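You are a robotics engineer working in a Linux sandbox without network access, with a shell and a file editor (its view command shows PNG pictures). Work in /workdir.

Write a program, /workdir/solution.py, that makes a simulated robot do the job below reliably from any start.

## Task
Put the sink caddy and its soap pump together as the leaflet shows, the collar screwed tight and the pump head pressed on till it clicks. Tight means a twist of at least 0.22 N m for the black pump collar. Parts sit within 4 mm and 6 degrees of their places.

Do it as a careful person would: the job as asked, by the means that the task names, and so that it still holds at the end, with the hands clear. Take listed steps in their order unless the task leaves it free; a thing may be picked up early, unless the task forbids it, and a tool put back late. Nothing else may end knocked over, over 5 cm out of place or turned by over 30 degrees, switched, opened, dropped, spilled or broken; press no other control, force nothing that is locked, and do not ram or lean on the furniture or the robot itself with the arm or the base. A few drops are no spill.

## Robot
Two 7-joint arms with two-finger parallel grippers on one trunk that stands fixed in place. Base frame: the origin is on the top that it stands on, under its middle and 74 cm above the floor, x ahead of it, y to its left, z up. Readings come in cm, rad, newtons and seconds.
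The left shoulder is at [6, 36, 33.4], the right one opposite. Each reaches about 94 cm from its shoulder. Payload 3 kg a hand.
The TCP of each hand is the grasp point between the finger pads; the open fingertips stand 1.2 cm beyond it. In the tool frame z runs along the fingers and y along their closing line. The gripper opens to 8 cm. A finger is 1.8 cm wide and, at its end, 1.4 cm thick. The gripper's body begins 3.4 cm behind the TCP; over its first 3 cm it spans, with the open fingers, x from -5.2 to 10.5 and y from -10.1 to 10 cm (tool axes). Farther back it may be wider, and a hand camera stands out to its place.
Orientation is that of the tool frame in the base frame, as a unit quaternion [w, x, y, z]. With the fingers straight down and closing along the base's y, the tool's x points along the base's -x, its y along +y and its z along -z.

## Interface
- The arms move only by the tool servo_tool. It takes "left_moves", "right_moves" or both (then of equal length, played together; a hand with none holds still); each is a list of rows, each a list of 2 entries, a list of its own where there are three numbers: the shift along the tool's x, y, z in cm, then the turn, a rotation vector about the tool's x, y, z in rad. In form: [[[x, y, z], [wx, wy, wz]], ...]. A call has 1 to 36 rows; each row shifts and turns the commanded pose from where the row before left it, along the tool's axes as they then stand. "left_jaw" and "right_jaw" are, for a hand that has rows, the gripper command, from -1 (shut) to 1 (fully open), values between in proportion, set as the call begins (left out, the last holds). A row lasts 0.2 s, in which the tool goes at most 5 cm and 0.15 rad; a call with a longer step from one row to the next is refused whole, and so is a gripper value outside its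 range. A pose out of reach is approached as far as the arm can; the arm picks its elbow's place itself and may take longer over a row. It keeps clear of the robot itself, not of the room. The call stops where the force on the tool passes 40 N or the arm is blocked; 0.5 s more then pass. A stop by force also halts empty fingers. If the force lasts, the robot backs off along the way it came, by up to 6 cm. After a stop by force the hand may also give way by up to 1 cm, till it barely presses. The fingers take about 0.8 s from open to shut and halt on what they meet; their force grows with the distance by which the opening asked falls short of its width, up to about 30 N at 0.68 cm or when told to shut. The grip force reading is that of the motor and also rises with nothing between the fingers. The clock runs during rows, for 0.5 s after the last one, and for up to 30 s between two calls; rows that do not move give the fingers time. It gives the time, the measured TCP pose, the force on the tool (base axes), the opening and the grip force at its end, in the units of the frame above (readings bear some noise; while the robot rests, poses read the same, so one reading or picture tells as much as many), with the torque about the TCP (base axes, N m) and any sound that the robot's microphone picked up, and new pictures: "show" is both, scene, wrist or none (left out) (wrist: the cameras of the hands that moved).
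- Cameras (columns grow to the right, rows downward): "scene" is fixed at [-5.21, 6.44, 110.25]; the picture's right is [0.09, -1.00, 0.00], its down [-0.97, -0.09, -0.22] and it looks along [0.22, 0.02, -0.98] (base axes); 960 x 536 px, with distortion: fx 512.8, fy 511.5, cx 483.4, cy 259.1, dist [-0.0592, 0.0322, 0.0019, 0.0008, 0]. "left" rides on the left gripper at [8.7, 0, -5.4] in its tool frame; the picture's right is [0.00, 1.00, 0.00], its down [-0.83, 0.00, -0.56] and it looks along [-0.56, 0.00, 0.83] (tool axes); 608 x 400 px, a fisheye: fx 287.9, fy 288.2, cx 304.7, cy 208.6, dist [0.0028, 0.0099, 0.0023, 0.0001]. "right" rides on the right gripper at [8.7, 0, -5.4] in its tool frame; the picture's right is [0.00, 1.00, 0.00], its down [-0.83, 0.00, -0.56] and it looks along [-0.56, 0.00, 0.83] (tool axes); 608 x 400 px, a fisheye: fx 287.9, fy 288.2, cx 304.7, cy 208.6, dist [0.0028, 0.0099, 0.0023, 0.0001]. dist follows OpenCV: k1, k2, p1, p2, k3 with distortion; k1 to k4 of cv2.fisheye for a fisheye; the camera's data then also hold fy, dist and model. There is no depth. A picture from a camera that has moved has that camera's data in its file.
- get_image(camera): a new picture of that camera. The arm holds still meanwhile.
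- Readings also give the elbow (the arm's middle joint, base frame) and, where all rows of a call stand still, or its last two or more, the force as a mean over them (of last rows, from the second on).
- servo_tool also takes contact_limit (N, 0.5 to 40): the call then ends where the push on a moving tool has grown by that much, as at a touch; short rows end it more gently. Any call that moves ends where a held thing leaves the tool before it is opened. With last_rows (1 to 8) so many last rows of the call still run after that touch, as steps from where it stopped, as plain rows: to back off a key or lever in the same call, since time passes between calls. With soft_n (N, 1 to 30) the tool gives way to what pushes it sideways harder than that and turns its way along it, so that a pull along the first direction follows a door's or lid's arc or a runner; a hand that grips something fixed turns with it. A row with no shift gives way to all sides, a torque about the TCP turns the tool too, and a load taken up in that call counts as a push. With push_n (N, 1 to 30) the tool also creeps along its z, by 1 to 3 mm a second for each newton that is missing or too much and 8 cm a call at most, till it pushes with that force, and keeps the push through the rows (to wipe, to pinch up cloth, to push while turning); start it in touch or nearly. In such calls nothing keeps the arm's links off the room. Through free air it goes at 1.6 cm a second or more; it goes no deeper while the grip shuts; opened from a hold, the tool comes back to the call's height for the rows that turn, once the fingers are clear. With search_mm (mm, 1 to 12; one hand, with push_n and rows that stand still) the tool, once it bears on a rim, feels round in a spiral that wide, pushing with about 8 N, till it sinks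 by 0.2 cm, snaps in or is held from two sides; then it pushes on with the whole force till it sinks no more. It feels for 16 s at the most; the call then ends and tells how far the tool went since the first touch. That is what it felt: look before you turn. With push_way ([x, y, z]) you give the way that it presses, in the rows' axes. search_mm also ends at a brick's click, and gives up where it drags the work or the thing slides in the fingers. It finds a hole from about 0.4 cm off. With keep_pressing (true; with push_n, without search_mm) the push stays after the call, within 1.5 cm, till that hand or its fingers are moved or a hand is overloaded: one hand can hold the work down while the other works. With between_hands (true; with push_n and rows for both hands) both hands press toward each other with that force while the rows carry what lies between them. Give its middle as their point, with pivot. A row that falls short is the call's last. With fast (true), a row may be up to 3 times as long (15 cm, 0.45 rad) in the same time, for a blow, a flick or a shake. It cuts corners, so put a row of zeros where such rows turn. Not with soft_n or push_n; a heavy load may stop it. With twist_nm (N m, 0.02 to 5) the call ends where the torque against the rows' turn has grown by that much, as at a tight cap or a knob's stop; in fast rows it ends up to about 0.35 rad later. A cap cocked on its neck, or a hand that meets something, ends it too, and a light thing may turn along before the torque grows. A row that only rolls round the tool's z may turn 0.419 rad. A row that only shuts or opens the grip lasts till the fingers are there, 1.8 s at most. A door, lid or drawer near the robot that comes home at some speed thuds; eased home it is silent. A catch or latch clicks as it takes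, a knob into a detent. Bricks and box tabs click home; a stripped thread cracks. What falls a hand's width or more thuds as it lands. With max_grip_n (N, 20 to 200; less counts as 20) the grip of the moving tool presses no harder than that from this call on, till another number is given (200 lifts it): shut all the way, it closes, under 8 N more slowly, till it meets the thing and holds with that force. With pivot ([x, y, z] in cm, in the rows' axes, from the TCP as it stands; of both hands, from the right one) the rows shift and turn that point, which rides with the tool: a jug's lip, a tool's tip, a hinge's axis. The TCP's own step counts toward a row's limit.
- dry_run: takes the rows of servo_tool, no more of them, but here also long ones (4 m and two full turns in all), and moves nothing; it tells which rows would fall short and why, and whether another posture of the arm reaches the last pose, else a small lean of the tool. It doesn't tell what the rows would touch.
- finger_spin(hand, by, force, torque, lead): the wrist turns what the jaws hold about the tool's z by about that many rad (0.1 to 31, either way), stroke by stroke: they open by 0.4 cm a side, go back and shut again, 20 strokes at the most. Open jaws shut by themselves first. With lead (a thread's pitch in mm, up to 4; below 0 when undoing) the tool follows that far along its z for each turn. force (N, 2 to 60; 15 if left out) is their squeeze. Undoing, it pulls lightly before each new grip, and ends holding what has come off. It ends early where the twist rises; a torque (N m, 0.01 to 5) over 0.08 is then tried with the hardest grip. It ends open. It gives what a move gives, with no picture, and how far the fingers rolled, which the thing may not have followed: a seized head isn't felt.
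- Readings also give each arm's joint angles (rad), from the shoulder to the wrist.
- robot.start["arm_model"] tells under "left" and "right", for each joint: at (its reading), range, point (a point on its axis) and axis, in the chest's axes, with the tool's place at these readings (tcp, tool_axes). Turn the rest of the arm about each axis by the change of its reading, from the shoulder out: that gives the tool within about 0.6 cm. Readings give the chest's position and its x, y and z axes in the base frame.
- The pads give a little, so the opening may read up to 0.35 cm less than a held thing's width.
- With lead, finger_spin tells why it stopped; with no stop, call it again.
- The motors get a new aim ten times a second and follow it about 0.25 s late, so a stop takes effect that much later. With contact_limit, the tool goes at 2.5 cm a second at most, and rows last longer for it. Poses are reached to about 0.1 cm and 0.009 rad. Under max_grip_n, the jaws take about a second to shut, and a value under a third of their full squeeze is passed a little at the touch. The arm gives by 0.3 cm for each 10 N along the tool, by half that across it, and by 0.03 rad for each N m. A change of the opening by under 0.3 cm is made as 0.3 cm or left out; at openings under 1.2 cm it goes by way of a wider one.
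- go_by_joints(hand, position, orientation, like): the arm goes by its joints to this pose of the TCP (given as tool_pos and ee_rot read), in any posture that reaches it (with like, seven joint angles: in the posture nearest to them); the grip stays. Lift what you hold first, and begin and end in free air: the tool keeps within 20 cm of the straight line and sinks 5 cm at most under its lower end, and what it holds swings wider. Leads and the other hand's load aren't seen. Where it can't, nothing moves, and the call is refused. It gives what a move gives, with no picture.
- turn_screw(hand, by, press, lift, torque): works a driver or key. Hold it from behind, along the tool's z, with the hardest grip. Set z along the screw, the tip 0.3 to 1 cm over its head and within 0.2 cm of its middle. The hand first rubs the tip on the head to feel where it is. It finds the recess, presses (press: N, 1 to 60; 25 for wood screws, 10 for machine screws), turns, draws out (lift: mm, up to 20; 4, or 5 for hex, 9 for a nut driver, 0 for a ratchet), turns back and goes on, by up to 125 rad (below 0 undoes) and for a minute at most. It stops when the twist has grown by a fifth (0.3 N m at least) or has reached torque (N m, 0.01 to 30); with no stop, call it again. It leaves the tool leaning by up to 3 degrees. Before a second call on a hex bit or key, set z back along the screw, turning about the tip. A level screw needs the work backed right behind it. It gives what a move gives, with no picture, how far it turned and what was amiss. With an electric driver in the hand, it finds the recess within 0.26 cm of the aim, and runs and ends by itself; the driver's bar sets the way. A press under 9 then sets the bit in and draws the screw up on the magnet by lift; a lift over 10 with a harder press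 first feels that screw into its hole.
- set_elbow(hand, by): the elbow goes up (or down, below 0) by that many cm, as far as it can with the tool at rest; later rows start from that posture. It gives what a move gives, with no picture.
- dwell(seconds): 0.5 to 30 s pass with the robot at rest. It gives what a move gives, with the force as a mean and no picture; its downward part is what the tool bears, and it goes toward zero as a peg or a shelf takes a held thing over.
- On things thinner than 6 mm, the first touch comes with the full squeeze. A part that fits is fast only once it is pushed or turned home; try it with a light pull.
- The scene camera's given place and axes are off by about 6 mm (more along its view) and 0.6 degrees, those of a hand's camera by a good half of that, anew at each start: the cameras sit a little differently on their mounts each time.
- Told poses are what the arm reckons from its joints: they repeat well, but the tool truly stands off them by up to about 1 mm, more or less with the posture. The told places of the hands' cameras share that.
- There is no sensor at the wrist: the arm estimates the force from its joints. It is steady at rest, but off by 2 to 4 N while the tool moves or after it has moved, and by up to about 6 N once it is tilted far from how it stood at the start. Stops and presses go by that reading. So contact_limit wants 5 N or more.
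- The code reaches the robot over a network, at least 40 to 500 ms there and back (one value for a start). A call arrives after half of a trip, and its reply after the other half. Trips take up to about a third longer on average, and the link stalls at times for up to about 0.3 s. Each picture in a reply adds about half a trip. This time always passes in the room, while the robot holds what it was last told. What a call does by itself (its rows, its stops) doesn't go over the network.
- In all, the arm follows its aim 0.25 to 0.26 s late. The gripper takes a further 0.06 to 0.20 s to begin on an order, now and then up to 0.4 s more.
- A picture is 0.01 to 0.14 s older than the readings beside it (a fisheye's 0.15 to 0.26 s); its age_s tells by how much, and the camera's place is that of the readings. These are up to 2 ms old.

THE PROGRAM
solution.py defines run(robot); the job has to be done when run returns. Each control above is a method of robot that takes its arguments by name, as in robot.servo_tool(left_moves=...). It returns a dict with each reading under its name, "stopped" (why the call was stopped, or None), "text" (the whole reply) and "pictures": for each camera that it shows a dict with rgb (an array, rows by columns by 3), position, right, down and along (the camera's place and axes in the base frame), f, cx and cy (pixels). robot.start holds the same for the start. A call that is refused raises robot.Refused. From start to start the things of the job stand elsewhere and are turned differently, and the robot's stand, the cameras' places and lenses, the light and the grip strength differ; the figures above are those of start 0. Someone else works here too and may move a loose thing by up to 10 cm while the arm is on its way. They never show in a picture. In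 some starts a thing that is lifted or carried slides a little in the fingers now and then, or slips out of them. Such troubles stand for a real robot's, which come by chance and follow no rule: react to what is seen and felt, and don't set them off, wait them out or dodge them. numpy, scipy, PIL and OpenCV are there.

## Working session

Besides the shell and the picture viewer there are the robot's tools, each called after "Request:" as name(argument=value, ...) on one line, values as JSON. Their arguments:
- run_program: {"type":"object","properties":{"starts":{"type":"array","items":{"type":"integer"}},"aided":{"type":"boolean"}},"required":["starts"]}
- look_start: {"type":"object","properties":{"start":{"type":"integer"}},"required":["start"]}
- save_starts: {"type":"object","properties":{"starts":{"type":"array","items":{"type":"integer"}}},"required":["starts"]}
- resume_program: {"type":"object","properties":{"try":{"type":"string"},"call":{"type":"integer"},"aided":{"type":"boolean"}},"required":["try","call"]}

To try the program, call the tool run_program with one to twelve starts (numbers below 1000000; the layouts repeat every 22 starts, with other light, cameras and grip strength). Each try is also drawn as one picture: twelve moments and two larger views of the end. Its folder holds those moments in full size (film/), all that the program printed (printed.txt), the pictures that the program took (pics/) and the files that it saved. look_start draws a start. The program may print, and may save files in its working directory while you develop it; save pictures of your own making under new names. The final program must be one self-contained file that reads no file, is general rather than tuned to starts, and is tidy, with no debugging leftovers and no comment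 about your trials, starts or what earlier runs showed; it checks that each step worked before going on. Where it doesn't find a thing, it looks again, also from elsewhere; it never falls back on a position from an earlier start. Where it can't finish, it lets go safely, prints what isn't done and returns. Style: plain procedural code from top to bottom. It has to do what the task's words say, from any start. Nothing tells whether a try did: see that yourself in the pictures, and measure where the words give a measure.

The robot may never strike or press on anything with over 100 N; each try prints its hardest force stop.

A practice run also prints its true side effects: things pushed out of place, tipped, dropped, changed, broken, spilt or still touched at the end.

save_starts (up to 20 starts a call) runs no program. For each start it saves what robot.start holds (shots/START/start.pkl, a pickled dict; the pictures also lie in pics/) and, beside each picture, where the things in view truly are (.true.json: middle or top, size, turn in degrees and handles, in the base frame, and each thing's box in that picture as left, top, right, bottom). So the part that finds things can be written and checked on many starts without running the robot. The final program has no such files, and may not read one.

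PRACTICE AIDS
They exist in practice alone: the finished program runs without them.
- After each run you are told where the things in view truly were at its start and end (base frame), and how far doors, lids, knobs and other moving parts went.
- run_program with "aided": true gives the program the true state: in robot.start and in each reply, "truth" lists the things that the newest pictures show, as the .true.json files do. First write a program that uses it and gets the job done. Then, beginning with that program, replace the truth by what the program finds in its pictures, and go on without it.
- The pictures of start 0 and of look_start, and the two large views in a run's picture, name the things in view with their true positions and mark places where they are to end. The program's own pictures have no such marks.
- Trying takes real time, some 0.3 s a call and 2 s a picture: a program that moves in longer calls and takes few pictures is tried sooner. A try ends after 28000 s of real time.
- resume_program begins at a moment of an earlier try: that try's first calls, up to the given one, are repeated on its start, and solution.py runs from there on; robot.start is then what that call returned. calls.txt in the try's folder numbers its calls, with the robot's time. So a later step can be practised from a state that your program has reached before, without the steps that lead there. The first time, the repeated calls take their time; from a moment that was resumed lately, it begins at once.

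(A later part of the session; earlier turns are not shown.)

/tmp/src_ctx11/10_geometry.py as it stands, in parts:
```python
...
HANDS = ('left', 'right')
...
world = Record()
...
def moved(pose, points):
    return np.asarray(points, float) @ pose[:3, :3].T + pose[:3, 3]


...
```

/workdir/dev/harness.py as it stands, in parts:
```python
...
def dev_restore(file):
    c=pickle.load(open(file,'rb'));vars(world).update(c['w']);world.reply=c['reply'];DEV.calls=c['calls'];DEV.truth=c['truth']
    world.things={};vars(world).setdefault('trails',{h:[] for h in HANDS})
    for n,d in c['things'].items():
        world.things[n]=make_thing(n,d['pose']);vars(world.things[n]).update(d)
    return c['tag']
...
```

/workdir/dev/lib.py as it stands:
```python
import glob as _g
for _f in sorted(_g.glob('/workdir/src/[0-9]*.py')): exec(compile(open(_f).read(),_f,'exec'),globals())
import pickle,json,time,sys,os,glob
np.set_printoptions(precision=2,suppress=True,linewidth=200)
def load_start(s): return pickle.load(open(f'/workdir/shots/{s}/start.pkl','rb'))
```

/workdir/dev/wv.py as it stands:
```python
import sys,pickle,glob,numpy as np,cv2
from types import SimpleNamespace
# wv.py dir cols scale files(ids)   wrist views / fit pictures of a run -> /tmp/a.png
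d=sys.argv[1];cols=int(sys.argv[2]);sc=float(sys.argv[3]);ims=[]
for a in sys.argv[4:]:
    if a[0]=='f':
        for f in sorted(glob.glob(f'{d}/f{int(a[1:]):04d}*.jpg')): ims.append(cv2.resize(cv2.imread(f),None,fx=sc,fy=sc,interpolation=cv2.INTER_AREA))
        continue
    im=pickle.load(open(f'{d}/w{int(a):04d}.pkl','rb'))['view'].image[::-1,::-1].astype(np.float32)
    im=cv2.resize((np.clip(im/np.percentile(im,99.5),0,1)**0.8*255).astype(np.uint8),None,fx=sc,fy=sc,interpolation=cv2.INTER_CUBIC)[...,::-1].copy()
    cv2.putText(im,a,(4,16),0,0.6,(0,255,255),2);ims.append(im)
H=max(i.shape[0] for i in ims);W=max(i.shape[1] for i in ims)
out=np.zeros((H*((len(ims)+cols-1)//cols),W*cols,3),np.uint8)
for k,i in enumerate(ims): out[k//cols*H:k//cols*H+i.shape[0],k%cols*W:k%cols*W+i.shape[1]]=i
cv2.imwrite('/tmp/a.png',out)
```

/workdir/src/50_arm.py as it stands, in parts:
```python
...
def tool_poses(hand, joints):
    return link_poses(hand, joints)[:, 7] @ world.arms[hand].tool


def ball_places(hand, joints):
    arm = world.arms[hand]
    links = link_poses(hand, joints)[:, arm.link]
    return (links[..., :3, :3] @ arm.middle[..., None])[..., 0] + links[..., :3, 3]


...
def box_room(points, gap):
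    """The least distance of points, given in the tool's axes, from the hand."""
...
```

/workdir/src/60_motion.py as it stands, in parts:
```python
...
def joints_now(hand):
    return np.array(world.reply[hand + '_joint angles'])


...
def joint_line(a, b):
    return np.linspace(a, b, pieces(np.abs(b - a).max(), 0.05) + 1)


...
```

```bash
cd /workdir; ls runs/026_start138/film; sed -n '369,412p' runs/026_start138/calls.txt | cut -c1-60 | paste - - - -; cat src/50_arm.py
```

```text
00_0s.png
01_35s.png
02_60s.png
03_126s.png
04_189s.png
05_292s.png
06_362s.png
07_532s.png
08_735s.png
09_961s.png
10_1067s.png
11_1185s.png
369 791.8 s get_image	370 794.7 s servo_tool	371 796.2 s servo_tool	372 797.2 s servo_tool
373 799.3 s servo_tool	374 801.5 s servo_tool	375 801.7 s get_image	376 802.8 s get_image
377 810.1 s go_by_joints	378 813.2 s go_by_joints	379 815.1 s go_by_joints	380 815.3 s get_image
381 819.3 s go_by_joints	382 819.5 s get_image	383 824.4 s go_by_joints	384 827.5 s go_by_joints
385 827.7 s get_image	386 838.8 s go_by_joints	387 841.7 s go_by_joints	388 842.8 s go_by_joints
389 843.0 s get_image	390 847.1 s go_by_joints	391 849.2 s go_by_joints	392 849.4 s get_image
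393 864.3 s go_by_joints	394 866.5 s go_by_joints	395 868.3 s go_by_joints	396 870.1 s go_by_joints
397 871.2 s servo_tool	398 871.3 s get_image	399 873.6 s servo_tool	400 873.8 s get_image
401 876.2 s servo_tool	402 877.9 s servo_tool	403 878.9 s servo_tool	404 884.8 s servo_tool
405 886.3 s servo_tool	406 887.3 s servo_tool	407 889.8 s servo_tool	408 891.1 s servo_tool
409 893.6 s go_by_joints	410 896.1 s go_by_joints	411 901.2 s go_by_joints	412 901.3 s get_image
# ---------------------------------------------------------------- the arms' reach and room

def make_arm(hand, reply):
    """The arm's joints, and a row of balls (link, middle, radius) that covers its links."""
    model = reply['arm_model'][hand]
    chest = shift(reply['chest position'])
    chest[:3, :3] = np.transpose(reply['chest axes'])
    point, axis = moved(chest, model['point']), unit(np.array(model['axis']) @ chest[:3, :3].T)
    tool = shift(model['tcp'])
    tool[:3, :3] = Rotation.from_matrix(np.transpose(model['tool_axes'])).as_matrix()
    tool = chest @ tool
    shoulder, elbow, wrist = point[0], point[3], point[4]
    upper = unit(point[2] - shoulder)
    fore = axis[4] * np.sign(axis[4] @ (wrist - elbow))
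    balls = [(0, shoulder - Z * down, radius) for down, radius in ((28, 7.2), (20, 6.8), (12, 6.8))]
    balls += [(0, shoulder - Z * 28 - X * 7, 10.0)]
    balls += [(1, shoulder + axis[1] * side, 6.6) for side in (-6.5, 0, 6.5)]
    balls += [(2, shoulder + upper * out, 6.6) for out in (10, 17, 24)]
    balls += [(3, elbow + axis[3] * side, 6.2) for side in (-5.5, 0, 5.5)]
    balls += [(4, wrist - fore * back, 6.2) for back in (32, 25)]
    balls += [(5, wrist - fore * back + axis[5] * side, radius)
              for back, radius in ((17, 4.6), (9, 4.6), (0, 5.2)) for side in (-6.5, 0, 6.5)]
    balls += [(6, moved(tool, -Z * back), radius) for back, radius in ((13, 4.6), (17, 4.6), (21, 5.0), (26, 4.8))]
    balls += [(7, moved(tool, [0, side, -back]), 4.0) for side in (-7, -2.5, 2.5, 7) for back in (6.5, 11)]
    balls += [(7, moved(tool, middle), 2.6) for middle in ([8.7, 0, -5.4], [0, 4, -1], [0, -4, -1], [0, 0, -1])]
    link, middle, radius = (np.array(column) for column in zip(*balls))
    low, high = np.transpose(model['range'])
    return Record(at=np.array(model['at']), point=point, axis=axis, tool=tool, low=low, high=high,
                  link=link, middle=middle, radius=radius, rest=np.array([0, -0.6, 0, 2.5, 0, 1.24, -0.3]))


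def link_poses(hand, joints):
    """For rows of joint angles, how each of the eight links has moved."""
    arm = world.arms[hand]
    angle = (np.atleast_2d(joints) - arm.at)[..., None, None]
    cross = np.cross(np.eye(3)[None], arm.axis[:, None])
    steps = np.tile(np.eye(4), (len(angle), 8, 1, 1))
    steps[:, 1:, :3, :3] = np.eye(3) + np.sin(angle) * cross + (1 - np.cos(angle)) * (cross @ cross)
    steps[:, 1:, :3, 3] = arm.point - (steps[:, 1:, :3, :3] @ arm.point[..., None])[..., 0]
    for link in range(2, 8):
        steps[:, link] = steps[:, link - 1] @ steps[:, link]
    return steps


def tool_poses(hand, joints):
    return link_poses(hand, joints)[:, 7] @ world.arms[hand].tool


def ball_places(hand, joints):
    arm = world.arms[hand]
    links = link_poses(hand, joints)[:, arm.link]
    return (links[..., :3, :3] @ arm.middle[..., None])[..., 0] + links[..., :3, 3]


def solve_joints(hand, goals, seeds, rounds=60, ease=0.0):
    """Joint angles for each goal from its seed, and whether they reach it; ease pulls off the joints' limits."""
    arm = world.arms[hand]
    joints = np.array(np.broadcast_to(seeds, (len(goals), 7)), float)
    for done in range(rounds + 1):
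        links = link_poses(hand, joints)
        tool = links[:, 7] @ arm.tool
        miss = np.hstack([(goals[:, :3, 3] - tool[:, :3, 3]) / 30, turn_of(goals @ np.swapaxes(tool * (np.arange(4) < 3), 1, 2))])
        if done == rounds:
            return joints, np.linalg.norm(miss, axis=1) < 0.004
        axis = (links[:, :7, :3, :3] @ arm.axis[..., None])[..., 0]
        point = (links[:, :7, :3, :3] @ arm.point[..., None])[..., 0] + links[:, :7, :3, 3]
        rates = np.swapaxes(np.concatenate([np.cross(axis, tool[:, None, :3, 3] - point) / 30, axis], axis=2), 1, 2)
        pull = np.exp((arm.low - joints) / 0.15) - np.exp((joints - arm.high) / 0.15)
        pull = pull * ease * (done < rounds - 12)
        rest = miss - (rates @ pull[..., None])[..., 0]
        square = rates @ np.swapaxes(rates, 1, 2) + np.eye(6) * 0.002
        step = pull + (np.swapaxes(rates, 1, 2) @ np.linalg.solve(square, rest[..., None]))[..., 0]
        step *= np.minimum(1, 0.4 / (np.abs(step).max(axis=1, keepdims=True) + 1e-9))
        joints = np.clip(joints + step, arm.low + 0.02, arm.high - 0.02)


@cache
def hand_boxes(gap):
    """Middles and half sizes of boxes, in the tool's axes, that cover the hand with a little to spare."""
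    boxes = [((-2.6, -10.5, -10), (2.6, 10.5, -3.15)), ((-3.4, -6, -10), (3.4, 6, -5.5)),
             ((-4.7, -9.3, -15), (4.7, 9.3, -9.8)), ((-1.5, -10.5, -13), (1.5, 10.5, -9.8)),
             ((-5.5, -2.2, -8.5), (-2, 2.2, -3.8)), ((6.5, -2.0, -7.8), (10.8, 2.0, -3.3)), ((2, -1, -10.3), (7.5, 1, -5.7))]
    for side in (-1, 1):
        boxes += [((-0.95, side * gap / 2, -0.8), (0.95, side * (gap / 2 + 1.45), 1.2)),
                  ((-1.1, side * (gap / 2 + 0.3), -2.0), (1.1, side * (gap / 2 + 2.2), -0.8)),
                  ((-1.2, side * (gap / 2 + 0.6), -3.4), (1.2, side * (gap / 2 + 2.7), -2.0))]
    boxes = np.array(boxes, float)
    return boxes.mean(axis=1), np.abs(boxes[:, 1] - boxes[:, 0]) / 2


def box_corners(middles, halves):
    signs = np.array([[x, y, z] for x in (-1, 1) for y in (-1, 1) for z in (-1, 1)])
    return (middles[:, None] + halves[:, None] * signs).reshape(-1, 3)


def obstacles(skip=(), above=-1.0):
    """Points on all the known things, but those in skip."""
    clouds = [moved(pose_of(t), t.shape.cloud) for t in world.things.values() if t.name not in skip]
    points = np.concatenate(clouds + [[[0, 0, 500]]])
    return cKDTree(points[points[:, 2] > above])


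def wall_room(points):
    """The distance to the walls, the wall shelf, what stands on the next table and, till it is found, where the leaflet may be."""
    x, y, z = np.moveaxis(points - world.origin, -1, 0)
    leaflet = np.max([0.8 * (16 - x) + 0.6 * z, np.abs(y) - 34, z - 26.5], axis=0) + 100 * ('leaflet' in world.things)
    panel = np.max([np.abs(x - 1.8) - 2.5, y + 64, z - 52], axis=0)
    return np.min([40 - x, 59.5 - y, np.maximum(13 - x, 76 - z), np.maximum(y + 61, z - 30), panel, leaflet], axis=0)


def foot_room(tools):
    """The room between the hand and the zones that the robot keeps free round its arms' feet."""
    points = np.array([[7.6, 0, -7.4], [-2.3, 0, -5.4], [0, 7.3, -5.6], [0, -7.3, -5.6], [0, 3.7, -5.6], [0, -3.7, -5.6]])
    points = points @ np.swapaxes(tools[:, :3, :3], 1, 2) + tools[:, None, :3, 3]
    points[..., 2] -= np.clip(points[..., 2], 8, 13.5)
    return np.min([np.linalg.norm(points - world.arms[hand].point[0] * [1.02, 0.99, 0], axis=2) for hand in HANDS], axis=(0, 2)) - 13.35


def box_room(points, gap):
    """The least distance of points, given in the tool's axes, from the hand."""
    x, y, z = points.T.astype(np.float32)
    near = np.flatnonzero((np.abs(x - 2.6) < 12.2) & (np.abs(y) < 14.5) & (np.abs(z + 6.9) < 12.1))
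    if len(near) == 0:
        return 4.0
    middles, halves = np.float32(hand_boxes(gap))
    out = [np.abs(values[near] - middles[:, k, None]) - halves[:, k, None] for k, values in enumerate((x, y, z))]
    inside = np.maximum(np.maximum(out[0], out[1]), out[2]).min()
    return float(inside if inside < 0 else np.sqrt(sum(np.maximum(side, 0) ** 2 for side in out).min()))


def hand_room(tools, gap, tree, load=None):
    """The free room, up to 4 cm, round the hand and the points it carries, for each tool pose."""
    tools = np.asarray(tools)
    corners = box_corners(*hand_boxes(gap))
    hull = np.vstack([[[0, -5, -8], [0, 5, -8], [5, 0, -6], [0, 0, -2]], corners, np.zeros((0, 3)) if load is None else load])
    hull = hull @ np.swapaxes(tools[:, :3, :3], 1, 2) + tools[:, None, :3, 3]
    room = np.minimum(hull[..., 2] - world.floor, wall_room(hull) - 1).min(axis=1).clip(None, foot_room(tools).clip(None, 4))
    close = (tree.query(hull[:, :4], distance_upper_bound=14)[0] < [14, 14, 11, 11.5]).any(axis=1)
    points = tree.data[((tree.data > hull.min(axis=(0, 1)) - 4) & (tree.data < hull.max(axis=(0, 1)) + 4)).all(axis=1)]
    for i in np.flatnonzero(close & (room > -1)):
        room[i] = min(room[i], box_room((points - tools[i, :3, 3]) @ tools[i, :3, :3], gap))
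    if load is not None:
        room = np.minimum(room, tree.query(hull[:, -len(load):], distance_upper_bound=4.2)[0].min(axis=1) - 0.2)
    return room


def arms_apart(hand, balls, others):
    """The room between the arm's balls and the other arm in any of its postures."""
    arm, other = world.arms[hand], world.arms[OTHER[hand]]
    theirs = ball_places(OTHER[hand], others)
    apart = cdist(balls[:, arm.link > 1].reshape(-1, 3), theirs.reshape(-1, 3)) - np.tile(other.radius, len(theirs))
    return (apart.min(axis=1).reshape(len(balls), -1) - arm.radius[arm.link > 1]).min(axis=1) - 1.5


def arm_room(hand, joints, tree, others=None):
    """The free room round the arm's links, for each row of joint angles; others are the other arm's angles."""
    arm = world.arms[hand]
    balls = ball_places(hand, joints)
    links, swinging = (arm.link > 1) & (arm.link < 7), arm.link > 1
    room = np.minimum(wall_room(balls) - 1.5, balls[..., 2] - 0.5 - world.floor)
    room = np.minimum(room, np.minimum(tree.query(balls, distance_upper_bound=14)[0], 14) - 0.5)
    room = (room - arm.radius)[:, links].min(axis=1)
    mast = np.hypot(balls[..., 0] + 1, balls[..., 1]) - np.where(balls[..., 2] < 25, 7.5, 4.5) - arm.radius
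    apart = arms_apart(hand, balls, joints_now(OTHER[hand]) if others is None else others)
    outer, inner = arm.link >= 5, arm.link <= 1
    folded = np.linalg.norm(balls[:, outer, None] - balls[:, None, inner], axis=3) - arm.radius[inner]
    folded -= (arm.radius + np.select([arm.link == 5, arm.link == 6], [2.6, 2.0], 1.0))[outer, None]
    return np.min([room, mast[:, swinging].min(axis=1), apart, folded.min(axis=(1, 2))], axis=0)


def posture_cost(hand, joints):
    """Low for postures that are far from the joints' limits and free to move every way."""
    arm = world.arms[hand]
    margin = np.minimum(joints - arm.low, arm.high - joints)
    links = link_poses(hand, joints)
    axis = (links[:, :7, :3, :3] @ arm.axis[..., None])[..., 0]
    point = (links[:, :7, :3, :3] @ arm.point[..., None])[..., 0] + links[:, :7, :3, 3]
    rates = np.concatenate([np.cross(axis, (links[:, 7] @ arm.tool)[:, None, :3, 3] - point) / 30, axis], axis=2)
    freedom = np.linalg.svd(rates, compute_uv=False)[:, -1]
    return (3 * np.exp(-margin / 0.12).sum(axis=1) + 3 * np.exp(-freedom / 0.08)
            + 0.15 * (joints[:, [2, 4]] ** 2).sum(axis=1))


def postures(hand, chains, tree, others=None):
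    """For each chain of nearby tool poses, the best joint angles along it and their cost (inf: out of reach)."""
    arm, now = world.arms[hand], joints_now(hand)
    chains = np.asarray(chains)
    seeds = np.array([now, [0, 0, 0, 2.3, 0, 0.8, 0]] + [np.array(seed) * [side, 1, side, 1, side, 1, 1] for side in (-1, 1) for seed in (
        [-0.2, 0.35, 0, 2.85, 2.55, -0.05, 0], [-0.4, 0.3, 0, 2.8, 1.5, 0, 0], [-0.8, 0.3, 1, 2.3, 0, 0.7, 0],
        [-0.9, 0.8, 1.2, 2.0, -1.2, 0.9, 0])])
    goals = np.repeat(chains, len(seeds), axis=0)
    joints = np.tile(seeds, (len(chains), 1))
    fresh = np.arange(len(joints)) % len(seeds) > 0
    bearing = np.arctan2(*(goals[:, 0, 1::-1, 3] - arm.point[0, 1::-1]).T) * arm.axis[0, 2]
    joints[fresh, 0] += bearing[fresh]
    roll = turn_of(inverse(tool_poses(hand, joints)) @ goals[:, 0])[:, 2] * np.sign(arm.axis[6] @ arm.tool[:3, 2])
    centre = (arm.low[6] + arm.high[6]) / 2
    joints[fresh, 6] = (centre + (joints[:, 6] + roll - centre + np.pi) % (2 * np.pi) - np.pi)[fresh]
    cost, route = np.zeros(len(joints)), []
    for k in range(chains.shape[1]):
        good = np.isfinite(cost)
        joints = joints.copy()
        if good.any():
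            joints[good], reached = solve_joints(hand, goals[good, k], joints[good], 14 if k else 50, 0 if k else 0.25)
            room = arm_room(hand, joints[good], tree, others)
            here = posture_cost(hand, joints[good]) + 1.5 * np.exp(-room / 2)
            if k:
                here += 3 * np.maximum(np.abs(joints - route[-1])[good].max(axis=1) - 0.5, 0)
            cost[good] = np.where(reached & (room > 0), np.maximum(cost[good], here), np.inf)
        route.append(joints)
    cost += (0.25 if held_by(hand) else 0.04) * np.abs(route[0] - now).sum(axis=1)
    best = cost.reshape(len(chains), -1).argmin(axis=1) + np.arange(len(chains)) * len(seeds)
    return np.stack(route, axis=1)[best], cost[best]
```

```bash
cd /workdir; cat src/60_motion.py
```

```text
# ---------------------------------------------------------------- moving

def joints_now(hand):
    return np.array(world.reply[hand + '_joint angles'])


def tool_now(hand):
    pose = shift(world.reply[hand + '_tool_pos'])
    pose[:3, :3] = Rotation.from_quat(np.roll(world.reply[hand + '_ee_rot'], -1)).as_matrix()
    return pose


def gap_now(hand):
    return world.reply[hand + '_finger_gap']


def force_now(hand):
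    return np.array(world.reply[hand + '_contact_force'])


def held_by(hand):
    return [thing for thing in world.things.values() if thing.hand == hand]


def load_of(hand):
    """Points, in the tool's axes, on what the hand holds."""
    return next((moved(thing.pose, thing.rough.cloud[::3]) for thing in held_by(hand)), None)


def around(hand):
    """The obstacles that this hand has to keep clear of."""
    return obstacles([thing.name for thing in held_by(hand)])


def take_in(reply):
    world.reply = reply
    world.heard += str(reply.get('heard') or '')


def row_between(a, b):
    step = inverse(a) @ b
    return [step[:3, 3].tolist(), turn_of(step).tolist()]


def servo(hand, goals, step=3.0, still=0, **options):
    """Straight moves of the tool through the goals; returns why it stopped short, or None."""
    poses = [world.aims[hand]]
    for goal in goals:
        start = poses[-1]
        count = pieces(max(np.linalg.norm(goal[:3, 3] - start[:3, 3]) / step,
                           np.linalg.norm(turn_of(inverse(start) @ goal)) / 0.12), 1)
        poses += [blend(start, goal, (k + 1) / count) for k in range(count)]
    poses += poses[-1:] * still
    if 'jaw' in options:
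        options[hand + '_jaw'] = options.pop('jaw')
    for first in range(0, len(poses) - 1, 36):
        part = poses[first:first + 37]
        rows = [row_between(a, b) for a, b in zip(part, part[1:])]
        try:
            take_in(world.robot.servo_tool(**{hand + '_moves': rows}, **options))
        except world.robot.Refused as refusal:
            raise Trouble(f'the {hand} arm refused a move ({refusal})')
        guided = 'push_n' in options or 'soft_n' in options
        world.aims[hand] = tool_now(hand) if world.reply['stopped'] or guided else part[-1]
        if world.reply['stopped']:
            return world.reply['stopped']
    return None


def glide(hand, goals, step=1.0, **options):
    """Straight moves that have to arrive, with nothing in their way."""
    stop = servo(hand, goals, step, **options)
    for last in (False, True):
        miss = inverse(tool_now(hand)) @ goals[-1]
        if not stop and np.linalg.norm(miss[:3, 3]) < 0.3 and np.linalg.norm(turn_of(miss)) < 0.04:
            return
        world.aims[hand] = tool_now(hand)
        note('glide missed', hand, stop, miss[:3, 3], turn_of(miss), joints_now(hand), dev_text())  # DEV
        if stop or last:
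            world.troubles.append((hand, goals[-1]))
            raise Trouble(f"the {hand} hand did not arrive ({stop or 'out of reach'})")
        stop = servo(hand, goals[-1:], step, **options)


def joint_line(a, b):
    return np.linspace(a, b, pieces(np.abs(b - a).max(), 0.05) + 1)


def route_room(hand, a, b, tree):
    """The least room along the joints' straight way from a to b, beyond what is asked for there."""
    line = joint_line(a, b)
    room = arm_room(hand, line, tree)
    if room.min() < min(0, room[0] - 0.3):
        return -1.0
    tools = tool_poses(hand, line)
    room = hand_room(tools, gap_now(hand), tree, load_of(hand))
    if held_by(hand):
        others = ball_places(OTHER[hand], joints_now(OTHER[hand]))[0]
        apart = [(cdist(moved(tool, load_of(hand)[::4]), others) - world.arms[OTHER[hand]].radius).min() for tool in tools]
        room = np.minimum(room, apart)
    gone = np.linalg.norm(tools[:, :3, 3] - tools[0, :3, 3], axis=1) + 10 * np.abs(line - a).max(axis=1)
    left = np.linalg.norm(tools[:, :3, 3] - tools[-1, :3, 3], axis=1) + 10 * np.abs(line - b).max(axis=1)
    asked = np.minimum(2.5, np.minimum(room[0] - 0.25 + 0.1 * gone, room[-1] - 0.25 + 0.1 * left))
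    return (room - asked).min()


def free_postures(hand, joints, tree, room):
    """Those of the postures that leave this much room round the hand."""
    if len(joints) == 0:
        return []
    free = hand_room(tool_poses(hand, joints), gap_now(hand), tree, load_of(hand)) > room
    return list(np.asarray(joints)[free & (arm_room(hand, joints, tree) > room / 3)])


def find_route(hand, goal, tree):
    """Postures that lead from where the arm is to the goal through free air (None: no way was found)."""
    start = joints_now(hand)
    if route_room(hand, start, goal, tree) >= 0:
        return [goal]
    arm, nodes = world.arms[hand], [start, goal, *free_postures(hand, world.trails[hand][-8:], tree, 1)]
    for joints in (start, (start + goal) / 2, goal):
        tool = tool_poses(hand, joints)[0]
        outward = unit((tool[:3, 3] - arm.point[0]) * [1, 1, 0])
        lifted = [shift(Z * up + outward * out) @ tool for up, out in ((5, 0), (12, 0), (22, 0), (12, 10), (12, -10), (22, 16))]
        found, reached = solve_joints(hand, np.array(lifted), joints, 25)
        nodes += free_postures(hand, found[reached], tree, 2)
    tried = {(0, 1): False}
    for spreads in ((0.25, 0.5), (0.15, 0.4, 0.8), (0.3, 0.6, 1.0)):
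        for spread in spreads:
            part = np.clip(world.random.uniform(-0.3, 1.3, (36, 1)), 0, 1)
            extra = start * part + goal * (1 - part) + world.random.normal(0, spread, (36, 7))
            extra = np.clip(extra - np.array([0, 1, 0, 1, 0, 0, 0]) * min(spread, 0.4), arm.low + 0.1, arm.high - 0.1)
            nodes += free_postures(hand, extra, tree, 3)
        length = cdist(nodes, nodes) ** 1.2 + 0.5
        for (i, j), free in tried.items():
            length[i, j] = length[i, j] * 0.7 if free else np.inf
        for _ in range(150):
            before = dijkstra(length, indices=0, return_predecessors=True)[1]
            if before[1] < 0:
                break
            way = [1]
            while way[0] != 0:
                way.insert(0, before[way[0]])
            for i, j in zip(way, way[1:]):
                if (i, j) not in tried:
                    tried[i, j] = route_room(hand, nodes[i], nodes[j], tree) >= 0
                    length[i, j] = length[i, j] * 0.7 if tried[i, j] else np.inf
                if not tried[i, j]:
                    break
            else:
                return [nodes[k] for k in way[1:]]
    return None


def go_straight(hand, joints, goal):
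    """Go by the joints to the goal; False if the robot refuses to."""
    try:
        take_in(world.robot.go_by_joints(hand=hand, position=goal[:3, 3].tolist(), like=joints.tolist(),
                                         orientation=np.roll(Rotation.from_matrix(goal[:3, :3]).as_quat(), 1).tolist()))
    except world.robot.Refused:
        return False
    world.aims[hand] = tool_now(hand) if world.reply['stopped'] else goal
    return True


def go_leg(hand, joints, goal=None, splits=6):
    """One straight move of the joints: in halves where the tool would swing wide or the move is refused, the shortest by rows."""
    start = joints_now(hand)
    tools = tool_poses(hand, joint_line(start, joints))
    places, goal = tools[:, :3, 3], tools[-1] if goal is None else goal
    straight = np.linspace(places[0], places[-1], len(places))
    wide = np.linalg.norm(places - straight, axis=1).max() > 14 or places[:, 2].min() < straight[:, 2].min() - 3.5
    world.trails[hand].append(start)
    if wide or not go_straight(hand, joints, goal):
        if len(tools) <= 4 or splits == 0:
            servo(hand, [goal], contact_limit=9)
        else:
            go_leg(hand, (start + joints) / 2, None, splits - 1)
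            if route_room(hand, joints_now(hand), joints, around(hand)) < -1:
                raise Trouble(f'the {hand} arm has left its way')
            go_leg(hand, joints, goal, splits - 1)
    if world.reply['stopped']:
        raise Trouble(f"the {hand} arm was stopped ({world.reply['stopped']})")


def travel(hand, goal, joints, first=True):
    """Take the tool through free air to the goal, which the arm reaches with these joint angles."""
    legs = find_route(hand, joints, around(hand))
    if legs is None and first and not world.parked[OTHER[hand]] and not held_by(OTHER[hand]):
        park(OTHER[hand], False)
        legs = find_route(hand, joints, around(hand))
    world.troubles.append((hand, goal))
    if legs is None:
        raise Trouble(f'no free way for the {hand} arm')
    world.parked[hand] = False
    for leg in legs[:-1]:
        go_leg(hand, leg)
    go_leg(hand, joints, goal)
    if np.linalg.norm((tool_now(hand) - goal)[:3, 3]) > 0.3:
        world.aims[hand] = tool_now(hand)
        glide(hand, [goal])
    world.troubles.pop()


def park(hand, first=True):
    if not world.parked[hand]:
        rest = world.arms[hand].rest
        travel(hand, tool_poses(hand, rest)[0], rest, first)
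        world.parked[hand] = True


def make_way(hand, joints):
    """Park the other arm if it is near any of these postures."""
    if not held_by(OTHER[hand]) and arms_apart(hand, ball_places(hand, joints), joints_now(OTHER[hand])).min() < 2:
        park(OTHER[hand])


def set_jaws(hand, gap, **options):
    if gap == 0 or abs(gap_now(hand) - gap) > 0.25:
        servo(hand, [], still=1, jaw=float(np.clip(gap / 4 - 1, -1, 1)), **options)


def take_view(camera):
    view = make_view(world.robot.get_image(camera=camera)['pictures'][camera], camera if camera in HANDS else None)
    dev_view(view)  # DEV
    return view


def wake(robot):
    world.robot, world.reply, world.things, world.random = robot, robot.start, {}, np.random.default_rng(1)
    world.arms = {hand: make_arm(hand, robot.start) for hand in HANDS}
    world.aims = {hand: tool_now(hand) for hand in HANDS}
    world.lenses = {hand: inverse(tool_now(hand)) @ told_camera(robot.start['pictures'][hand]) for hand in HANDS}
    world.mounts = {hand: np.eye(4) for hand in HANDS}
    world.whites = {camera: [] for camera in (None, *HANDS)}
    world.samples = {hand: variant(make_view(robot.start['pictures'][hand], hand), slopes=None) for hand in HANDS}
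    world.parked, world.trails, world.heard = {hand: False for hand in HANDS}, {hand: [] for hand in HANDS}, ''
    world.troubles, world.doubts, world.decoys, world.built = [], [], [], []
    world.origin, world.floor, world.lowest = np.array([28.0, -5.0, 0.0]), 26.0, 26.0
```

```bash
cd /workdir; cat > /tmp/m/k.py <<'EOF'
exec(open('/workdir/dev/lib.py').read())
exec(open('/workdir/dev/harness.py').read())
d='/workdir/runs/026_start138/'
dev_restore(d+'ck_0376.pkl');n={h:len(world.trails[h]) for h in HANDS};now={h:joints_now(h) for h in HANDS}
head=world.things['head'];tree=cKDTree(moved(head.pose,head.shape.cloud))
dev_restore(d+'ck_0463.pkl')
for h in HANDS:
    T=[now[h]]+world.trails[h][n[h]:]
    arm=world.arms[h]
    print(h)
    for a,b in zip(T,T[1:]):
        line=joint_line(a,b)
        B=ball_places(h,line);dist=tree.query(B)[0]-arm.radius
        i,j=np.unravel_index(dist.argmin(),dist.shape)
        tools=tool_poses(h,line)
        hr=min(box_room((tree.data-t[:3,3])@t[:3,:3],8) for t in tools)
        print(a,'->',tools[-1][:3,3],'ball %.1f link %d at %d/%d'%(dist.min(),arm.link[j],i,len(line)),B[i,j],'hand %.1f'%hr)
EOF
OPENBLAS_NUM_THREADS=1 python /tmp/m/k.py
```

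```text
left
[ 0.92 -0.08  0.27  2.59 -0.4   0.63  1.78] -> [24.42 -3.98 18.75] ball 5.3 link 7 at 0/2 [23.15 -0.18 19.72] hand 5.3
[ 0.92 -0.08  0.27  2.59 -0.4   0.63  1.78] -> [42.76 35.98 38.82] ball 2.8 link 7 at 4/43 [28.    2.46 21.92] hand 2.8
[ 0.01 -0.6  -0.01  2.5   0.    1.24 -0.3 ] -> [51.07  8.49 46.79] ball 27.5 link 7 at 17/18 [42.38 12.43 47.3 ] hand 4.0
[ 0.62 -0.39  0.02  2.35 -0.84  0.68 -1.03] -> [51.07  8.49 46.79] ball 27.5 link 7 at 0/2 [42.38 12.43 47.3 ] hand 4.0
[ 0.62 -0.39  0.02  2.35 -0.84  0.68 -1.03] -> [ 43.65 -17.79  33.16] ball 18.8 link 5 at 15/16 [33.08  1.37 41.49] hand 4.0
[ 0.81  0.14  0.1   2.09 -1.55  0.24 -1.09] -> [17.72 -8.85 14.43] ball 7.4 link 7 at 18/19 [24.26 -2.82 23.97] hand 4.0
[ 0.52  0.25  0.6   2.38 -2.44 -0.1  -1.1 ] -> [17.72 -8.85 14.43] ball 7.4 link 7 at 0/2 [24.26 -2.82 23.97] hand 4.0
[ 0.52  0.25  0.6   2.38 -2.44 -0.1  -1.1 ] -> [53.51 10.85 32.43] ball 4.8 link 7 at 8/26 [33.62 -1.39 24.24] hand 4.0
[ 0.28 -0.17  0.28  2.44 -1.22  0.58 -0.7 ] -> [42.78 35.98 38.87] ball 17.0 link 7 at 0/26 [44.71 14.39 33.55] hand 4.0
[ 0.   -0.6   0.    2.5  -0.    1.24 -0.29] -> [45.74  9.44 36.63] ball 18.5 link 7 at 8/9 [42.67  6.69 36.8 ] hand 4.0
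[ 0.34 -0.22  0.3   2.21 -0.16  1.19 -0.15] -> [ 18.43 -15.81   6.82] ball 5.9 link 7 at 9/16 [31.61 -1.19 23.93] hand 4.0
[ 0.76  0.51  0.53  2.24 -0.52  0.52  0.23] -> [24.54 -9.48 12.47] ball 6.1 link 7 at 29/30 [22.23 -2.78 18.89] hand 4.0
[ 0.59  0.26  0.62  2.41 -0.82  0.62 -1.2 ] -> [24.55 -9.51 19.58] ball 6.1 link 7 at 0/7 [22.23 -2.78 18.89] hand 5.9
[ 0.54  0.04  0.7   2.43 -0.53  0.69 -1.43] -> [26.13 -3.37 11.23] ball 4.9 link 7 at 16/20 [28.59 -2.69 21.62] hand 3.8
[ 0.61  0.17  0.56  2.57 -1.34  0.63 -2.35] -> [ 26.78 -15.54  23.59] ball 5.1 link 7 at 0/29 [28.46 -3.38 20.49] hand 3.8
[ 0.98  0.11  0.29  2.24 -0.69  0.78 -0.96] -> [23.73 -4.78 10.05] ball 2.2 link 7 at 13/15 [24.46  2.06 17.58] hand 1.6
[ 1.17  0.21  0.    2.47 -0.12  0.62 -0.29] -> [27.36 -9.43 15.02] ball 2.2 link 7 at 0/18 [23.69  2.87 16.85] hand 2.1
right
[-0.87  0.22  1.28  2.37  0.    1.18 -1.13] -> [ 41.47 -17.39  18.58] ball 20.1 link 7 at 1/2 [ 38.48 -17.41  21.41] hand 4.0
[-0.87  0.22  1.28  2.37  0.    1.18 -1.13] -> [ 38.93 -26.79  27.65] ball 20.1 link 7 at 0/15 [ 38.48 -17.41  21.41] hand 4.0
[-0.45 -0.14  0.63  2.33  0.19  1.61 -0.58] -> [ 36.37 -33.7   17.12] ball 27.9 link 7 at 4/16 [ 40.99 -22.87  32.21] hand 4.0
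[-0.25  0.04  0.22  2.49  0.16  1.38  0.14] -> [ 16.16 -14.84  16.38] ball 10.2 link 7 at 20/26 [23.95 -6.2  24.28] hand 4.0
[ 0.99 -0.12  0.01  2.72  0.16  1.32  0.12] -> [ 25.59 -13.54  21.36] ball 8.1 link 7 at 34/35 [32.34 -6.85 22.29] hand 4.0
[ 0.87 -0.15 -0.04  2.56  0.04  1.39 -1.54] -> [ 35.77 -14.72  16.72] ball 6.1 link 7 at 16/35 [32.71 -4.83 21.8 ] hand 4.0
[ 0.79  0.04 -0.14  2.46 -0.07  1.17 -3.23] -> [ 27.95 -14.81  17.64] ball 4.8 link 7 at 25/32 [32.73 -3.01 22.37] hand 4.0
[ 0.88 -0.07  0.    2.58 -0.21  1.26 -1.72] -> [ 21.27 -16.98  14.59] ball 5.0 link 7 at 0/31 [32.58 -3.47 22.1 ] hand 4.0
[ 0.93 -0.09  0.19  2.75 -0.32  1.22 -0.23] -> [ 21.25 -16.91   9.56] ball 7.5 link 6 at 4/5 [21.19 -2.02 24.37] hand 4.0
[ 0.92  0.09  0.18  2.73 -0.39  1.09 -0.14] -> [ 23.63 -18.12  12.38] ball 7.5 link 6 at 0/7 [21.19 -2.02 24.37] hand 4.0
[ 0.76 -0.21  0.28  2.94 -0.49  0.87  0.09] -> [ 33.19 -37.03   9.76] ball 14.3 link 6 at 1/15 [ 22.85 -10.13  26.58] hand 4.0
[ 0.1  -0.   -0.08  2.78 -0.16  0.88 -0.11] -> [ 42.8  -35.98  38.79] ball 29.4 link 7 at 0/13 [ 36.67 -28.83  19.28] hand 4.0
[ 0.02 -0.6  -0.02  2.5  -0.01  1.24 -0.28] -> [ 29.93 -12.51  17.65] ball 7.9 link 7 at 50/51 [29.72 -5.31 23.92] hand 4.0
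[ 0.77 -0.24 -0.04  2.75  0.14  0.87 -2.78] -> [17.16 -1.81 17.89] ball 5.1 link 7 at 20/75 [32.69 -3.19 22.66] hand 3.7
[ 1.19 -0.23 -0.01  2.76  0.36  0.75  0.9 ] -> [ 25.64 -15.66  21.03] ball 5.9 link 7 at 3/11 [22.49  1.79 24.52] hand 4.0
[ 0.71 -0.35 -0.04  2.75  0.22  1.19  0.54] -> [ 25.43 -29.81  16.41] ball 11.6 link 7 at 0/11 [28.41 -8.08 26.13] hand 4.0
[ 0.25 -0.21 -0.07  2.81  0.13  1.31  0.1 ] -> [ 25.45 -21.6   20.17] ball 18.6 link 7 at 32/33 [ 34.24 -17.96  21.09] hand 4.0
[ 0.59 -0.3  -0.03  2.75  0.1   1.34 -1.45] -> [ 29.98 -12.5   17.68] ball 7.9 link 7 at 27/28 [29.77 -5.3  23.95] hand 4.0
[ 0.78 -0.24 -0.05  2.75  0.14  0.87 -2.77] -> [ 21.62 -12.51  14.1 ] ball 7.5 link 7 at 5/7 [30.7  -5.66 15.42] hand 4.0
[ 0.91 -0.12  0.04  2.74  0.09  1.03 -3.06] -> [ 25.02 -17.77  24.15] ball 7.7 link 7 at 0/32 [28.78 -5.2  14.47] hand 4.0
[ 0.72 -0.42  0.02  2.71  0.04  1.37 -1.51] -> [ 26.91 -23.38  10.31] ball 14.6 link 7 at 0/32 [ 32.36 -12.06  26.33] hand 4.0
[ 0.48 -0.08  0.06  2.85  0.02  0.89  0.  ] -> [ 42.79 -36.    38.87] ball 15.5 link 7 at 0/12 [ 28.17 -14.56  19.83] hand 4.0
```

```bash
cd /workdir; python dev/wv.py 026_start138 3 1 376 385 389 392 398 400 2>&1 | tail -3; grep -a "SOUND\|STOP\|LEANT\|MOVED" runs/026_start138/log.txt | cut -c1-200
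```

```text
    im=pickle.load(open(f'{d}/w{int(a):04d}.pkl','rb'))['view'].image[::-1,::-1].astype(np.float32)
                   ~~~~^^^^^^^^^^^^^^^^^^^^^^^^^^^^^^^
FileNotFoundError: [Errno 2] No such file or directory: '026_start138/w0376.pkl'
[233 t533 r1539] STOP finger_spin the twist at the wrist rose to the torque asked for [32.59  5.61 13.68] [ 42.8  -35.98  38.87] [0]
[264 t602 r1675] SOUND servo_tool snap
```

```bash
cd /workdir; cat >> /tmp/m/k.py <<'EOF'
print()
arm=world.arms['left']
P=[np.array(x) for x in ([0.81,0.14,0.1,2.09,-1.55,0.24,-1.09],[1.21,0.84,-0.04,1.67,-2.21,-0.21,-1.16],[0.62,0.65,0.53,2.21,-2.6,0.13,-1.05],[0.52,0.25,0.6,2.38,-2.44,-0.1,-1.1])]
for a,b in zip(P,P[1:]):
    line=joint_line(a,b)
    B=ball_places('left',line);dist=tree.query(B)[0]-arm.radius
    for i in range(0,len(line),2):
        j=dist[i].argmin();print(line[i],tool_poses('left',line[i])[0][:3,3],'%.1f'%dist[i,j],arm.link[j],B[i,j])
    print()
EOF
OPENBLAS_NUM_THREADS=1 python /tmp/m/k.py | tail -32; ls runs/026_start138/w03[6-9]* runs/026_start138/w04[01]*; sed -n 1,30p dev/wv.py
```

```text
[ 1.19 -0.23 -0.01  2.76  0.36  0.75  0.9 ] -> [ 25.64 -15.66  21.03] ball 5.9 link 7 at 3/11 [22.49  1.79 24.52] hand 4.0
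[ 0.71 -0.35 -0.04  2.75  0.22  1.19  0.54] -> [ 25.43 -29.81  16.41] ball 11.6 link 7 at 0/11 [28.41 -8.08 26.13] hand 4.0
[ 0.25 -0.21 -0.07  2.81  0.13  1.31  0.1 ] -> [ 25.45 -21.6   20.17] ball 18.6 link 7 at 32/33 [ 34.24 -17.96  21.09] hand 4.0
[ 0.59 -0.3  -0.03  2.75  0.1   1.34 -1.45] -> [ 29.98 -12.5   17.68] ball 7.9 link 7 at 27/28 [29.77 -5.3  23.95] hand 4.0
[ 0.78 -0.24 -0.05  2.75  0.14  0.87 -2.77] -> [ 21.62 -12.51  14.1 ] ball 7.5 link 7 at 5/7 [30.7  -5.66 15.42] hand 4.0
[ 0.91 -0.12  0.04  2.74  0.09  1.03 -3.06] -> [ 25.02 -17.77  24.15] ball 7.7 link 7 at 0/32 [28.78 -5.2  14.47] hand 4.0
[ 0.72 -0.42  0.02  2.71  0.04  1.37 -1.51] -> [ 26.91 -23.38  10.31] ball 14.6 link 7 at 0/32 [ 32.36 -12.06  26.33] hand 4.0
[ 0.48 -0.08  0.06  2.85  0.02  0.89  0.  ] -> [ 42.79 -36.    38.87] ball 15.5 link 7 at 0/12 [ 28.17 -14.56  19.83] hand 4.0

[ 0.81  0.14  0.1   2.09 -1.55  0.24 -1.09] [ 43.44 -17.96  33.09] 18.8 5 [33.02  1.28 41.44]
[ 0.87  0.24  0.08  2.03 -1.64  0.18 -1.1 ] [ 40.98 -21.09  29.47] 16.6 5 [33.45 -0.97 38.8 ]
[ 0.92  0.34  0.06  1.97 -1.74  0.11 -1.11] [ 38.12 -23.67  25.51] 14.6 5 [33.61 -3.19 35.93]
[ 0.98  0.44  0.04  1.91 -1.83  0.05 -1.12] [ 34.94 -25.61  21.24] 12.9 5 [33.5  -5.34 32.88]
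[ 1.04  0.54  0.02  1.85 -1.93 -0.02 -1.13] [ 31.53 -26.84  16.73] 11.7 5 [33.13 -7.38 29.66]
[ 1.1   0.64  0.    1.79 -2.02 -0.08 -1.14] [ 28.   -27.31  12.06] 11.0 5 [32.48 -9.28 26.3 ]
[ 1.15  0.74 -0.02  1.73 -2.12 -0.15 -1.15] [ 24.47 -27.01   7.3 ] 11.0 5 [ 31.59 -11.    22.84]
[ 1.21  0.84 -0.04  1.67 -2.21 -0.21 -1.16] [ 21.08 -25.92   2.54] 11.0 5 [28.25 -7.68 26.55]

[ 1.21  0.84 -0.04  1.67 -2.21 -0.21 -1.16] [ 21.08 -25.92   2.54] 11.0 5 [28.25 -7.68 26.55]
[ 1.11  0.81  0.06  1.76 -2.27 -0.15 -1.14] [ 21.23 -23.19   1.67] 9.0 5 [28.91 -5.53 26.22]
[ 1.01  0.78  0.15  1.85 -2.34 -0.1  -1.12] [ 20.99 -20.64   1.23] 7.1 5 [30.49 -7.85 18.39]
[ 0.92  0.74  0.25  1.94 -2.41 -0.04 -1.1 ] [ 20.46 -18.29   1.15] 5.2 5 [30.09 -5.73 18.41]
[ 0.82  0.71  0.34  2.03 -2.47  0.02 -1.09] [ 19.74 -16.1    1.39] 3.4 5 [29.51 -3.71 18.69]
[ 0.72  0.68  0.44  2.12 -2.54  0.07 -1.07] [ 18.91 -14.04   1.86] 2.0 5 [28.79 -1.76 19.18]
[ 0.62  0.65  0.53  2.21 -2.6   0.13 -1.05] [ 18.02 -12.08   2.5 ] 0.6 5 [27.98  0.14 19.82]

[ 0.62  0.65  0.53  2.21 -2.6   0.13 -1.05] [ 18.02 -12.08   2.5 ] 0.6 5 [27.98  0.14 19.82]
[ 0.59  0.55  0.55  2.25 -2.56  0.07 -1.06] [ 18.16 -11.51   5.82] 2.1 5 [28.13  0.84 23.03]
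[ 0.57  0.45  0.56  2.29 -2.52  0.01 -1.08] [ 18.12 -10.74   8.92] 4.2 5 [28.08  1.74 26.04]
[ 0.55  0.35  0.58  2.34 -2.48 -0.04 -1.09] [17.91 -9.8  11.76] 6.5 5 [27.82  2.78 28.84]
[ 0.52  0.25  0.6   2.38 -2.44 -0.1  -1.1 ] [17.56 -8.71 14.35] 7.3 7 [24.12 -2.7  23.88]

runs/026_start138/w0362.pkl
runs/026_start138/w0365.pkl
runs/026_start138/w0366.pkl
runs/026_start138/w0369.pkl
runs/026_start138/w0375.pkl
runs/026_start138/w0376.pkl
runs/026_start138/w0380.pkl
runs/026_start138/w0382.pkl
runs/026_start138/w0385.pkl
runs/026_start138/w0389.pkl
runs/026_start138/w0392.pkl
runs/026_start138/w0398.pkl
runs/026_start138/w0400.pkl
runs/026_start138/w0412.pkl
runs/026_start138/w0414.pkl
runs/026_start138/w0417.pkl
import sys,pickle,glob,numpy as np,cv2
from types import SimpleNamespace
# wv.py dir cols scale files(ids)   wrist views / fit pictures of a run -> /tmp/a.png
d=sys.argv[1];cols=int(sys.argv[2]);sc=float(sys.argv[3]);ims=[]
for a in sys.argv[4:]:
    if a[0]=='f':
        for f in sorted(glob.glob(f'{d}/f{int(a[1:]):04d}*.jpg')): ims.append(cv2.resize(cv2.imread(f),None,fx=sc,fy=sc,interpolation=cv2.INTER_AREA))
        continue
    im=pickle.load(open(f'{d}/w{int(a):04d}.pkl','rb'))['view'].image[::-1,::-1].astype(np.float32)
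    im=cv2.resize((np.clip(im/np.percentile(im,99.5),0,1)**0.8*255).astype(np.uint8),None,fx=sc,fy=sc,interpolation=cv2.INTER_CUBIC)[...,::-1].copy()
    cv2.putText(im,a,(4,16),0,0.6,(0,255,255),2);ims.append(im)
H=max(i.shape[0] for i in ims);W=max(i.shape[1] for i in ims)
out=np.zeros((H*((len(ims)+cols-1)//cols),W*cols,3),np.uint8)
for k,i in enumerate(ims): out[k//cols*H:k//cols*H+i.shape[0],k%cols*W:k%cols*W+i.shape[1]]=i
cv2.imwrite('/tmp/a.png',out)
```

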